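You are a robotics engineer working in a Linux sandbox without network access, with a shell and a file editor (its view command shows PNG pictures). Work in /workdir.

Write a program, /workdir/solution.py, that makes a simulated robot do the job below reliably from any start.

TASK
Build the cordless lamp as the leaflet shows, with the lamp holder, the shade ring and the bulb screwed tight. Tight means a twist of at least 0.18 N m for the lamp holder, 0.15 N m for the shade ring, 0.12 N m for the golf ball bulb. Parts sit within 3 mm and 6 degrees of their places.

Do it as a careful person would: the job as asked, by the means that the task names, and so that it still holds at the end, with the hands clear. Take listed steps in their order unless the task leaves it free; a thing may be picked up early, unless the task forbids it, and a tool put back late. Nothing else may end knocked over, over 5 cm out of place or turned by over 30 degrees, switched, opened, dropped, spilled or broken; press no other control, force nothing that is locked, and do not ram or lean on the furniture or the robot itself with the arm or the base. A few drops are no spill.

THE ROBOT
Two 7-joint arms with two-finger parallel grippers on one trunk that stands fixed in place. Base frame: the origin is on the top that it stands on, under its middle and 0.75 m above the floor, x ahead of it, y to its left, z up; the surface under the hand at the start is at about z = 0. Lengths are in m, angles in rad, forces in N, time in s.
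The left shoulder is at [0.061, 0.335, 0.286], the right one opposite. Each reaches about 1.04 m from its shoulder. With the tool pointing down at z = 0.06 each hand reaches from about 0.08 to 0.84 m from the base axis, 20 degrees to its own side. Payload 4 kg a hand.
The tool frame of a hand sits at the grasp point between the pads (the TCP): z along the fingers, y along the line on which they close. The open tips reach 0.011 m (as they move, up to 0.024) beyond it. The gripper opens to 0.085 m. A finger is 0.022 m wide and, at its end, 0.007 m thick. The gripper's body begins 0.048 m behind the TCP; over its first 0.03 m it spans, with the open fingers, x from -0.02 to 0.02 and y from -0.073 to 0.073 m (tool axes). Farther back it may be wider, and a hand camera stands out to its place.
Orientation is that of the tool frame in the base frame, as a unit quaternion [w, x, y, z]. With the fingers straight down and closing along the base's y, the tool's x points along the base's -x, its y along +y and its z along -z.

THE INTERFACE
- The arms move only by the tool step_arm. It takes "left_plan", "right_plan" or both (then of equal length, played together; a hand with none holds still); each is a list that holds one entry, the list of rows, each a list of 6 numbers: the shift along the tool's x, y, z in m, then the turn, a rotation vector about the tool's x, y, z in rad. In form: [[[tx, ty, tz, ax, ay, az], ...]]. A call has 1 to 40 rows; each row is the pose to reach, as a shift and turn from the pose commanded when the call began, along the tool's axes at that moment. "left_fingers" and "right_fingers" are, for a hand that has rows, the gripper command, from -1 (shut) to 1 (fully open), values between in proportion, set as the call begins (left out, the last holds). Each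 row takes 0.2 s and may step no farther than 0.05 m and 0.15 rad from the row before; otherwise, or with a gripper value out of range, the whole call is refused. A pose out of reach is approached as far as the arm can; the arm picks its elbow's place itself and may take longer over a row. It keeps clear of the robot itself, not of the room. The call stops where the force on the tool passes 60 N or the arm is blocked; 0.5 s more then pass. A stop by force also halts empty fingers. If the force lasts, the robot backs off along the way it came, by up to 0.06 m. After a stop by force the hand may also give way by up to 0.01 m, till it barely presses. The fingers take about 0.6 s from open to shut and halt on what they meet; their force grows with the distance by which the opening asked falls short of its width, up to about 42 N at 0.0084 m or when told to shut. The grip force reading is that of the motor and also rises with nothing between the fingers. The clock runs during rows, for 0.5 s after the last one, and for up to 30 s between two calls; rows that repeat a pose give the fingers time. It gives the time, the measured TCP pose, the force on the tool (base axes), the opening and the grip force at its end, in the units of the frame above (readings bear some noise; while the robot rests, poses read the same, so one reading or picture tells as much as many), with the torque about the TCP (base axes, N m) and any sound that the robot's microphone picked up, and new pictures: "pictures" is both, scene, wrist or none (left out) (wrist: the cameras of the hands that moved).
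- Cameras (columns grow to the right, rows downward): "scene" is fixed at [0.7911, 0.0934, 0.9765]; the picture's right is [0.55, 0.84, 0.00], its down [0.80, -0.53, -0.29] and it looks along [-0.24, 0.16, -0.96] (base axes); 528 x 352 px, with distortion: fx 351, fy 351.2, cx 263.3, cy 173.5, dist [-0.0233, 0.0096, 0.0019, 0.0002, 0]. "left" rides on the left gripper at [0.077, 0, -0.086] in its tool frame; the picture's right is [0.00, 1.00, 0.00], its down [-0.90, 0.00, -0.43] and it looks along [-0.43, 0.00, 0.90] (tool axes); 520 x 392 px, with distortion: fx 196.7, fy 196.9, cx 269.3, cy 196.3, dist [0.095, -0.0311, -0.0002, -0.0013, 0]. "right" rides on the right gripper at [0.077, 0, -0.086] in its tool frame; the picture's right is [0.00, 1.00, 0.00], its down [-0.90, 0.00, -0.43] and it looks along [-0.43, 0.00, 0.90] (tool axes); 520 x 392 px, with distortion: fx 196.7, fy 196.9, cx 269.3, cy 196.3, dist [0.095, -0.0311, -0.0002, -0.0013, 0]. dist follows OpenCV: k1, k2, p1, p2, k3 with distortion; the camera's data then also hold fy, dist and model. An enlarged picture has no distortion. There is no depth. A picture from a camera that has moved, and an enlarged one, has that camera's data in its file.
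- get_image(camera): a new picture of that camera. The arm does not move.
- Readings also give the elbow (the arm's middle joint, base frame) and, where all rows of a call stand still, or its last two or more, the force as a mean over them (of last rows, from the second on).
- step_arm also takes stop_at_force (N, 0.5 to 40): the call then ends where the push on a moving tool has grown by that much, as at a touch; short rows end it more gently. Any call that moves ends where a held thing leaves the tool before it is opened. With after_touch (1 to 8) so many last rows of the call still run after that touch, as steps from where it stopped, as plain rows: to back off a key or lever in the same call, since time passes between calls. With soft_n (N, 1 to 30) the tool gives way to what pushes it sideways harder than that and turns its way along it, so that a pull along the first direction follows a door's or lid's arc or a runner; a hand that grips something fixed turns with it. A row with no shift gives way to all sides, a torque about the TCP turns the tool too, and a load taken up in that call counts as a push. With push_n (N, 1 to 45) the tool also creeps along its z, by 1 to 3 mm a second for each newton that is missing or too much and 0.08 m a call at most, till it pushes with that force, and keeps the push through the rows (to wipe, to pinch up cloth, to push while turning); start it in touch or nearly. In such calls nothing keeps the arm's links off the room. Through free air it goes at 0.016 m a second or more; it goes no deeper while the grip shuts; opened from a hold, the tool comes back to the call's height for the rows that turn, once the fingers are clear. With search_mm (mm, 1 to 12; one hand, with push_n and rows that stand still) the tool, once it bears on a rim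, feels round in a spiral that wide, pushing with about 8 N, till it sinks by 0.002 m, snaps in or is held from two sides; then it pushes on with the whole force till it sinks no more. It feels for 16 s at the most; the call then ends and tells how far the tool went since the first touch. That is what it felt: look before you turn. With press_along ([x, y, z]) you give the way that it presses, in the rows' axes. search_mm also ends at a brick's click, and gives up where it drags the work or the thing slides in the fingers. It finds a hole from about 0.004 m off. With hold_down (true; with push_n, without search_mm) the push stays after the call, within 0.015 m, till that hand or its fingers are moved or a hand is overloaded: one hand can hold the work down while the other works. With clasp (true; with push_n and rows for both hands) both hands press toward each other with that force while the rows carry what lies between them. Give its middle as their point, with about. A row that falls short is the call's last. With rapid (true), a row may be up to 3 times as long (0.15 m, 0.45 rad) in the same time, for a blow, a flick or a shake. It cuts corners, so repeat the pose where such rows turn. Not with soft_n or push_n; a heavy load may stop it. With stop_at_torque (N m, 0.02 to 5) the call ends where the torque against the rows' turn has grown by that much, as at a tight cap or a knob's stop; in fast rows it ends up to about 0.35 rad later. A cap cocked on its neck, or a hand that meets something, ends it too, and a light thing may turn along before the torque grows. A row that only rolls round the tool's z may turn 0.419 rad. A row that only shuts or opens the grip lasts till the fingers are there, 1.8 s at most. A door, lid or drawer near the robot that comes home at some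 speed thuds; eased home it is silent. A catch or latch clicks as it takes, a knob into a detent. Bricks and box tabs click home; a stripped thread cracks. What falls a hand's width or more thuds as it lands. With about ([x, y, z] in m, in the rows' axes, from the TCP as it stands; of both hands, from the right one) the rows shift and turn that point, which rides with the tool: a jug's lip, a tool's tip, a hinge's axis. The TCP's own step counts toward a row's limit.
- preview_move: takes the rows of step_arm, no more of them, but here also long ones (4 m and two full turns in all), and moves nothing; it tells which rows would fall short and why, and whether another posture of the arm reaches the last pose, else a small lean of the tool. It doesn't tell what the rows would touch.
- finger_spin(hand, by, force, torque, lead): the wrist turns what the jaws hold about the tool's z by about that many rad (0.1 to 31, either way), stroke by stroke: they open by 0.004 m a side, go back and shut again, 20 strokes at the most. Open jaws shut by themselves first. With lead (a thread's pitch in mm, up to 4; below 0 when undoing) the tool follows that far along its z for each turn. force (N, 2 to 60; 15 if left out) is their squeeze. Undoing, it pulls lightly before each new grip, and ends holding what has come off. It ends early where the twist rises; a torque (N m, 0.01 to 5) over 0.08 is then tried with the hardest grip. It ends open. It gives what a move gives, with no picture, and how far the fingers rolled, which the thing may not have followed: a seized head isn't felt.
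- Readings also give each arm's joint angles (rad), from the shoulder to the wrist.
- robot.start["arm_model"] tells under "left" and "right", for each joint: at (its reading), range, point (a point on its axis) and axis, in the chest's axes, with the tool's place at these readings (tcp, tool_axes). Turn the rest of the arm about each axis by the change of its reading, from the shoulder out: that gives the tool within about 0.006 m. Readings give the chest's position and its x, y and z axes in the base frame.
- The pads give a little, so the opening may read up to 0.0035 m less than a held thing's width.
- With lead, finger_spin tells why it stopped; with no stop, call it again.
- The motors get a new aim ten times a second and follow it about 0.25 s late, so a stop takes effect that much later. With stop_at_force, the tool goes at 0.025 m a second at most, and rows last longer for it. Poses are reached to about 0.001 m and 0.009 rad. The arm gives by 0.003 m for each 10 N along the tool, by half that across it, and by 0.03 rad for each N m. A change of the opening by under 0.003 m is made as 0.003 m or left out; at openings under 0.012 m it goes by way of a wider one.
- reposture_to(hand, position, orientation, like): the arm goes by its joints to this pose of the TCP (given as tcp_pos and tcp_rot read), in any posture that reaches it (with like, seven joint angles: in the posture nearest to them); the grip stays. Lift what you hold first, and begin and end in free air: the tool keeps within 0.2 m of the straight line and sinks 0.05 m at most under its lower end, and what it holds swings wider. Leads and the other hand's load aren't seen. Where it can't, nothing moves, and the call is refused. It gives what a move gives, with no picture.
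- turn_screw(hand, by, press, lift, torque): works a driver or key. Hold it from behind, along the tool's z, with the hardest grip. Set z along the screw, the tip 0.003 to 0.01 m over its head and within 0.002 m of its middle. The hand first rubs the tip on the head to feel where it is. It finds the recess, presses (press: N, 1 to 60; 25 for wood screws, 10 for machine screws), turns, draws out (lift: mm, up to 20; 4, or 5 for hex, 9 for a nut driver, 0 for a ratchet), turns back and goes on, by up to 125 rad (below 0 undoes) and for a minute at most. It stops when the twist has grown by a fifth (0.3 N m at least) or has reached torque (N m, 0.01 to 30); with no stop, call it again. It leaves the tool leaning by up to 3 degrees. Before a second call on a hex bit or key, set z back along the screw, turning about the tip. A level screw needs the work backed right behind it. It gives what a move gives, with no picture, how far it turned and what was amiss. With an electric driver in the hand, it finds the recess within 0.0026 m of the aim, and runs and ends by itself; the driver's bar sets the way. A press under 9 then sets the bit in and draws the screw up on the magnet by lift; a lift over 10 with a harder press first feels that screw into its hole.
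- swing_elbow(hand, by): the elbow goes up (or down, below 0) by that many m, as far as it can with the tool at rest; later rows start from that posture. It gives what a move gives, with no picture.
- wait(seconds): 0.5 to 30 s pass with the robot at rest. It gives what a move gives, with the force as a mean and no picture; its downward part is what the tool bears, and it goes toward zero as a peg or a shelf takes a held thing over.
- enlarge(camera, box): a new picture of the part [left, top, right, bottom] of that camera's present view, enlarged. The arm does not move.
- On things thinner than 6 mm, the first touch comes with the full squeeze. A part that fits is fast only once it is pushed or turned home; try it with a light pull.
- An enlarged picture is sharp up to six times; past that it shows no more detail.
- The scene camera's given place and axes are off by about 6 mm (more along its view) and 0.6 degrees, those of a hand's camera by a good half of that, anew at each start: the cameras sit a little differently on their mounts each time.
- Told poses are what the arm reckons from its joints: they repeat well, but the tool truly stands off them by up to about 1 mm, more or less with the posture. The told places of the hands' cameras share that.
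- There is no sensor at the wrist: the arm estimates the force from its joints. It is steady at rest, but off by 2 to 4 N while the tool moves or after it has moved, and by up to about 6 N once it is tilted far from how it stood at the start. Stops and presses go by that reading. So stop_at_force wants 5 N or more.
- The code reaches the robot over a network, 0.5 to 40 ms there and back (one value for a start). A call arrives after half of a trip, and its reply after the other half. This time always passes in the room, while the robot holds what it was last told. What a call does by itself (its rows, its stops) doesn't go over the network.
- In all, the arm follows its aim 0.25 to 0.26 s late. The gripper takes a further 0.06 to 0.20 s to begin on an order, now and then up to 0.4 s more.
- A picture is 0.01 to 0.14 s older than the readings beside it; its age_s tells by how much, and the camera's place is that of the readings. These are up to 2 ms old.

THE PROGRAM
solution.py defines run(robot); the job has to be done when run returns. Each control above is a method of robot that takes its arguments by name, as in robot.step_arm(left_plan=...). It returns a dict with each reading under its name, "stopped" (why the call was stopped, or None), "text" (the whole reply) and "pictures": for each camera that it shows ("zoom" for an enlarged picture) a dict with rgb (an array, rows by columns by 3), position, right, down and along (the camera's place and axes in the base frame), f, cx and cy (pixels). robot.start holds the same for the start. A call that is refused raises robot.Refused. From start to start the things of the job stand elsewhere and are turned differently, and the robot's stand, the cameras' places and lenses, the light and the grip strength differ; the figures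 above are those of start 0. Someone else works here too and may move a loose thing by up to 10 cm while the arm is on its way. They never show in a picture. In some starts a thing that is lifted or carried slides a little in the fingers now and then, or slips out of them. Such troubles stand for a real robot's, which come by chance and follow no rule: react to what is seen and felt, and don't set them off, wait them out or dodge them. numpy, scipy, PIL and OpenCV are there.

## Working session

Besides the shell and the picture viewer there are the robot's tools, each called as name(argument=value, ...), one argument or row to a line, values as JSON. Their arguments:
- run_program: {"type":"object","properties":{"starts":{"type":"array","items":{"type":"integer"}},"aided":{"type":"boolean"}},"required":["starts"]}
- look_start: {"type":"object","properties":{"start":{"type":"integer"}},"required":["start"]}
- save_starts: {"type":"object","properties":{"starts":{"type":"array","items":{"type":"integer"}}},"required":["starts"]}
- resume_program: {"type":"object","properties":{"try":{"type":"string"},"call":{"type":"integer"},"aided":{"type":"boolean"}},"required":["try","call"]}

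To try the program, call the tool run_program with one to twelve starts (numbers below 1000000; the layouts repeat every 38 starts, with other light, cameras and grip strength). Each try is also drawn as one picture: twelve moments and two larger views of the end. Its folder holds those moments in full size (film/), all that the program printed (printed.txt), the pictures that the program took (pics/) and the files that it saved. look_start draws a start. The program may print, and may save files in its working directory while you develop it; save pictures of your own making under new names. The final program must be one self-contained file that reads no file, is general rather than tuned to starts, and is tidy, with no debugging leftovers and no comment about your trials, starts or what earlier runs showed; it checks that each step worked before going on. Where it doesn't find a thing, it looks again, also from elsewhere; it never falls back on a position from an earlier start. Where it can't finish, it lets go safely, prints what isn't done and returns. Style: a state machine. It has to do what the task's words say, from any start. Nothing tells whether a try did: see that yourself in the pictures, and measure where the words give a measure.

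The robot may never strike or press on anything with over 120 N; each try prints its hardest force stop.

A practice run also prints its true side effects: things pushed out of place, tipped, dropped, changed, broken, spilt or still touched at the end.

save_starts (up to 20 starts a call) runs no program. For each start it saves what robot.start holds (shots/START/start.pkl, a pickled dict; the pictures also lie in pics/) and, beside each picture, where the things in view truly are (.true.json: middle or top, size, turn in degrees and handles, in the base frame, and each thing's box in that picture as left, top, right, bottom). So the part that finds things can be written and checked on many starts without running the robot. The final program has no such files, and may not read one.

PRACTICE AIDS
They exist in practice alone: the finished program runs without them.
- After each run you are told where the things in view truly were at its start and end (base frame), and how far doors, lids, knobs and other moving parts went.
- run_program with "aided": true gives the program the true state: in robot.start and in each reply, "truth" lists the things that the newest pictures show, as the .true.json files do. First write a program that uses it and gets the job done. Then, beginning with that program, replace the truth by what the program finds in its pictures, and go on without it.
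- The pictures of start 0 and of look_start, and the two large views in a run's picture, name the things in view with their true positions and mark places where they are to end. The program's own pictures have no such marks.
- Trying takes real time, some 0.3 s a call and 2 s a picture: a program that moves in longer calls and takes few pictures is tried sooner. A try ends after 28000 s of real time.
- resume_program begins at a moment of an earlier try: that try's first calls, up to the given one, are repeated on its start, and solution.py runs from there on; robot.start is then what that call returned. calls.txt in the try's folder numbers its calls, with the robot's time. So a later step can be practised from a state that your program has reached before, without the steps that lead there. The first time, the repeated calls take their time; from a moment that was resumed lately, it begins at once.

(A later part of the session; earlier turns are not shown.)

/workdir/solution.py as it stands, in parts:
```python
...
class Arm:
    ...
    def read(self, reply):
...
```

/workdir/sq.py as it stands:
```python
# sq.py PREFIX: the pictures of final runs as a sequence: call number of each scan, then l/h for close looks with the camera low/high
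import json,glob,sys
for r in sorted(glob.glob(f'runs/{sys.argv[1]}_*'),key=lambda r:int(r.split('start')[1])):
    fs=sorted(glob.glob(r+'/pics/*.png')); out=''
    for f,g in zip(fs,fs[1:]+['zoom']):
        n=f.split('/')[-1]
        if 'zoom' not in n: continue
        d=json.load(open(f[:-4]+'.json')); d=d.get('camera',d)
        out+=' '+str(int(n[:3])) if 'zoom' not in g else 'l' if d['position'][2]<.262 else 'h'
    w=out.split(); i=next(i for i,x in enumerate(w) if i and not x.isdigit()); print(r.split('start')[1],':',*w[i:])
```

View /workdir/v/a.png

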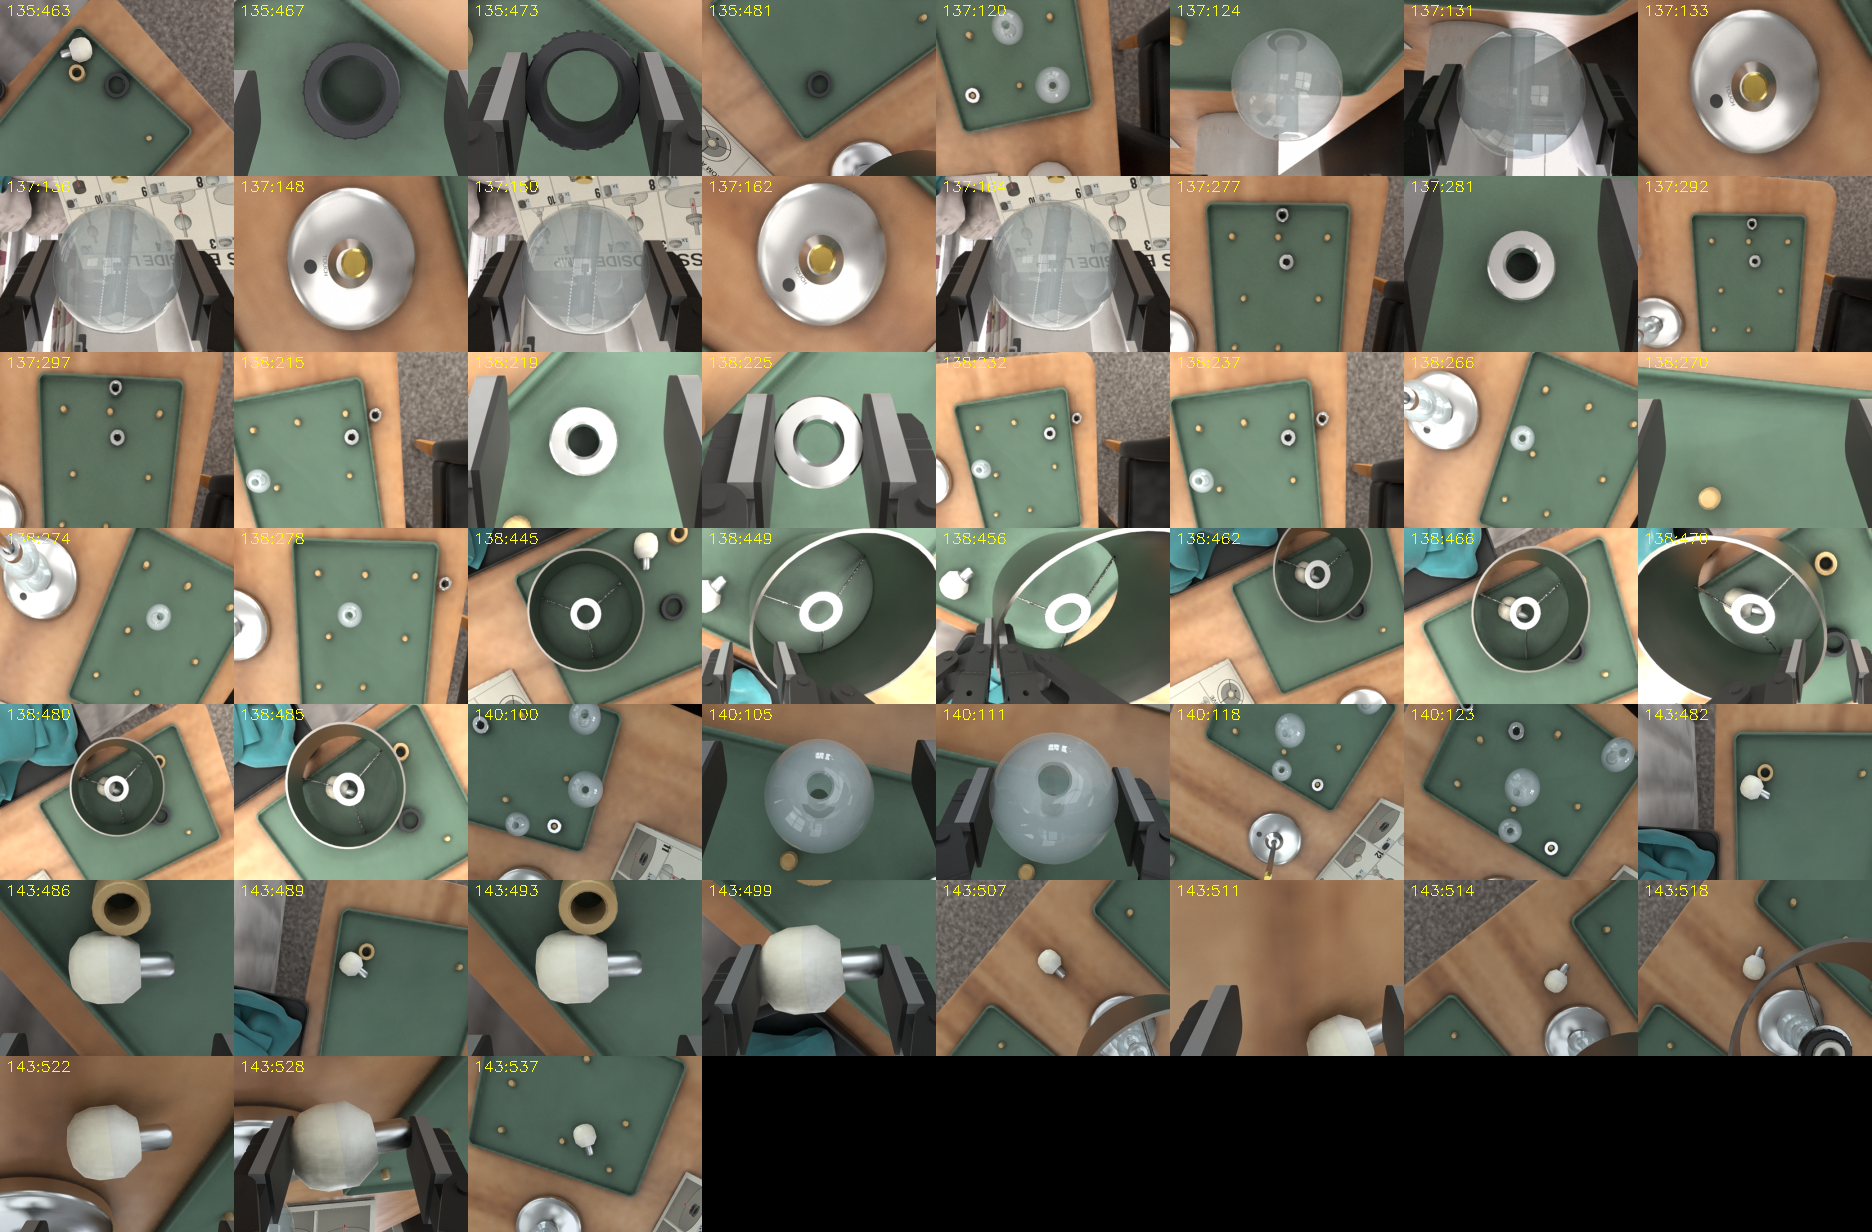

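```bash
cd /workdir; for p in 024 027 028 029 035 036 039 040; do echo -n "$p: "; python3 sq.py $p | grep -oE "^[0-9]+ :|[0-9]+ll [0-9]+ [0-9]+l" | tr '\n' ' ' | sed -E 's/([0-9]+ : )+([0-9]+ : )/\2/g'; echo; done; sed -n 223,233p runs/040_start138/calls.txt; sed -n 454,463p runs/040_start138/calls.txt; grep -h "left the\|leaves the\|no longer\|STOP.*held\|stopped.*held" runs/0{22,23,26,37}_*/log.txt | sed 's/ q \[[^]]*\]//; s/  */ /g' | cut -c1-190 | head -20
```

```text
024: 75 : 
027: 66 : 
028: 68 : 62ll 82 87l 80 : 68ll 88 93l 93 : 
029: 90 : 196ll 214 219l 115 : 
035: 109 : 
036: 153 : 
039: 128 : 130ll 149 153l 146 : 158ll 175 180l 
040: 138 : 215ll 232 237l 445ll 462 466l 140 : 100ll 118 123l 145 : 
223 563.3 s step_arm
224 564.3 s step_arm
225 564.3 s enlarge
226 568.8 s step_arm
227 570.0 s step_arm
228 570.0 s enlarge
229 570.8 s get_image
230 573.9 s step_arm
231 578.5 s step_arm
232 578.5 s enlarge
233 583.2 s step_arm
454 979.4 s step_arm
455 980.1 s step_arm
456 982.2 s step_arm
457 983.4 s step_arm
458 985.4 s step_arm
459 986.7 s step_arm
460 988.1 s step_arm
461 992.1 s step_arm
462 992.1 s enlarge
463 996.0 s step_arm
[ 131.7 r 269 c63] step_ 6 {} p [658.4 172.7 64.6] F [-0.4 1.3 -1.2] Mz 0.04 w 30.4 0.0 stopped in row 6 (left hand): the held thing left the tool; the commanded pose is now the measured one
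[ 137.3 r 270 c63] step_ 6 {} p [ 457.7 -554.3 65.4] F [ 0. -0.9 -0.9] Mz -0.31 w 30.0 0.1 stopped in row 6 (right hand): the held thing left the tool; the commanded pose is now the measured
[ 657.6 r 1444 c347] step_ 28 {} p [366.6 504.2 155.2] F [ 0.9 -1.3 -0.3] Mz -0.18 w 0.0 29.5 stopped in row 9 (left hand): the held thing left the tool; the commanded pose is now the measur
[ 136.4 r 356 c61] step_ 14 {} p [ 371.2 -518.6 183.4] F [-4.4 0.7 -1.6] Mz -0.55 w 30.4 0.1 stopped in row 4 (right hand): the held thing left the tool; the commanded pose is now the measur
[ 560.7 r 1223 c231] step_ 30 {} p [588.1 379.1 187.9] F [-1. 0.5 -0.3] Mz 0.14 w 36.0 0.1 stopped in row 5 (left hand): the held thing left the tool; the commanded pose is now the measured 
```

```bash
cd /workdir && cmp solution.py runs/040_start145/solution.py && echo same && head -30 solution.py && grep -niE "truth|open\(|pickle|imwrite|debug|todo|trial|start [0-9]|run [0-9]" solution.py; grep -n "print(" solution.py; python3 - <<'E'
import ast,re
s=open('solution.py').read(); t=ast.parse(s)
names={n.name for n in ast.walk(t) if isinstance(n,(ast.FunctionDef,ast.ClassDef))}|{x.id for n in t.body if isinstance(n,ast.Assign) for x in n.targets if isinstance(x,ast.Name)}
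print('unused:',[n for n in names if len(re.findall(r'\b'+n+r'\b',s,re.I))<2])
E
```

```text
same
"""Builds the cordless lamp.

One arm finds each part with its camera, threads it on the rod in the leaflet's order, and screws
the lamp holder, the shade ring and the bulb tight. The state machine is the class Job at the end.
"""
import math
from collections import Counter
from dataclasses import dataclass
from enum import Enum, auto
from functools import cached_property, lru_cache
from itertools import product

import cv2
import numpy as np
from scipy.optimize import least_squares
from scipy.spatial.transform import Rotation

UP = np.array([0.0, 0.0, 1.0])
FULL_OPEN = 0.085


# ---------------------------------------------------------------- geometry

def turn(vector):
    """Rotation matrix of a rotation vector."""
    return cv2.Rodrigues(np.asarray(vector, float))[0]


def rotvec(matrix):
    return Rotation.from_matrix(matrix).as_rotvec()
1288:                print("Refused:", refusal)
1845:        print("The lamp is built.")
1849:        print("Not done:", ", ".join(step.kind.name for step in STEPS[self.done:]))
unused: ['__bool__', '__matmul__']
```

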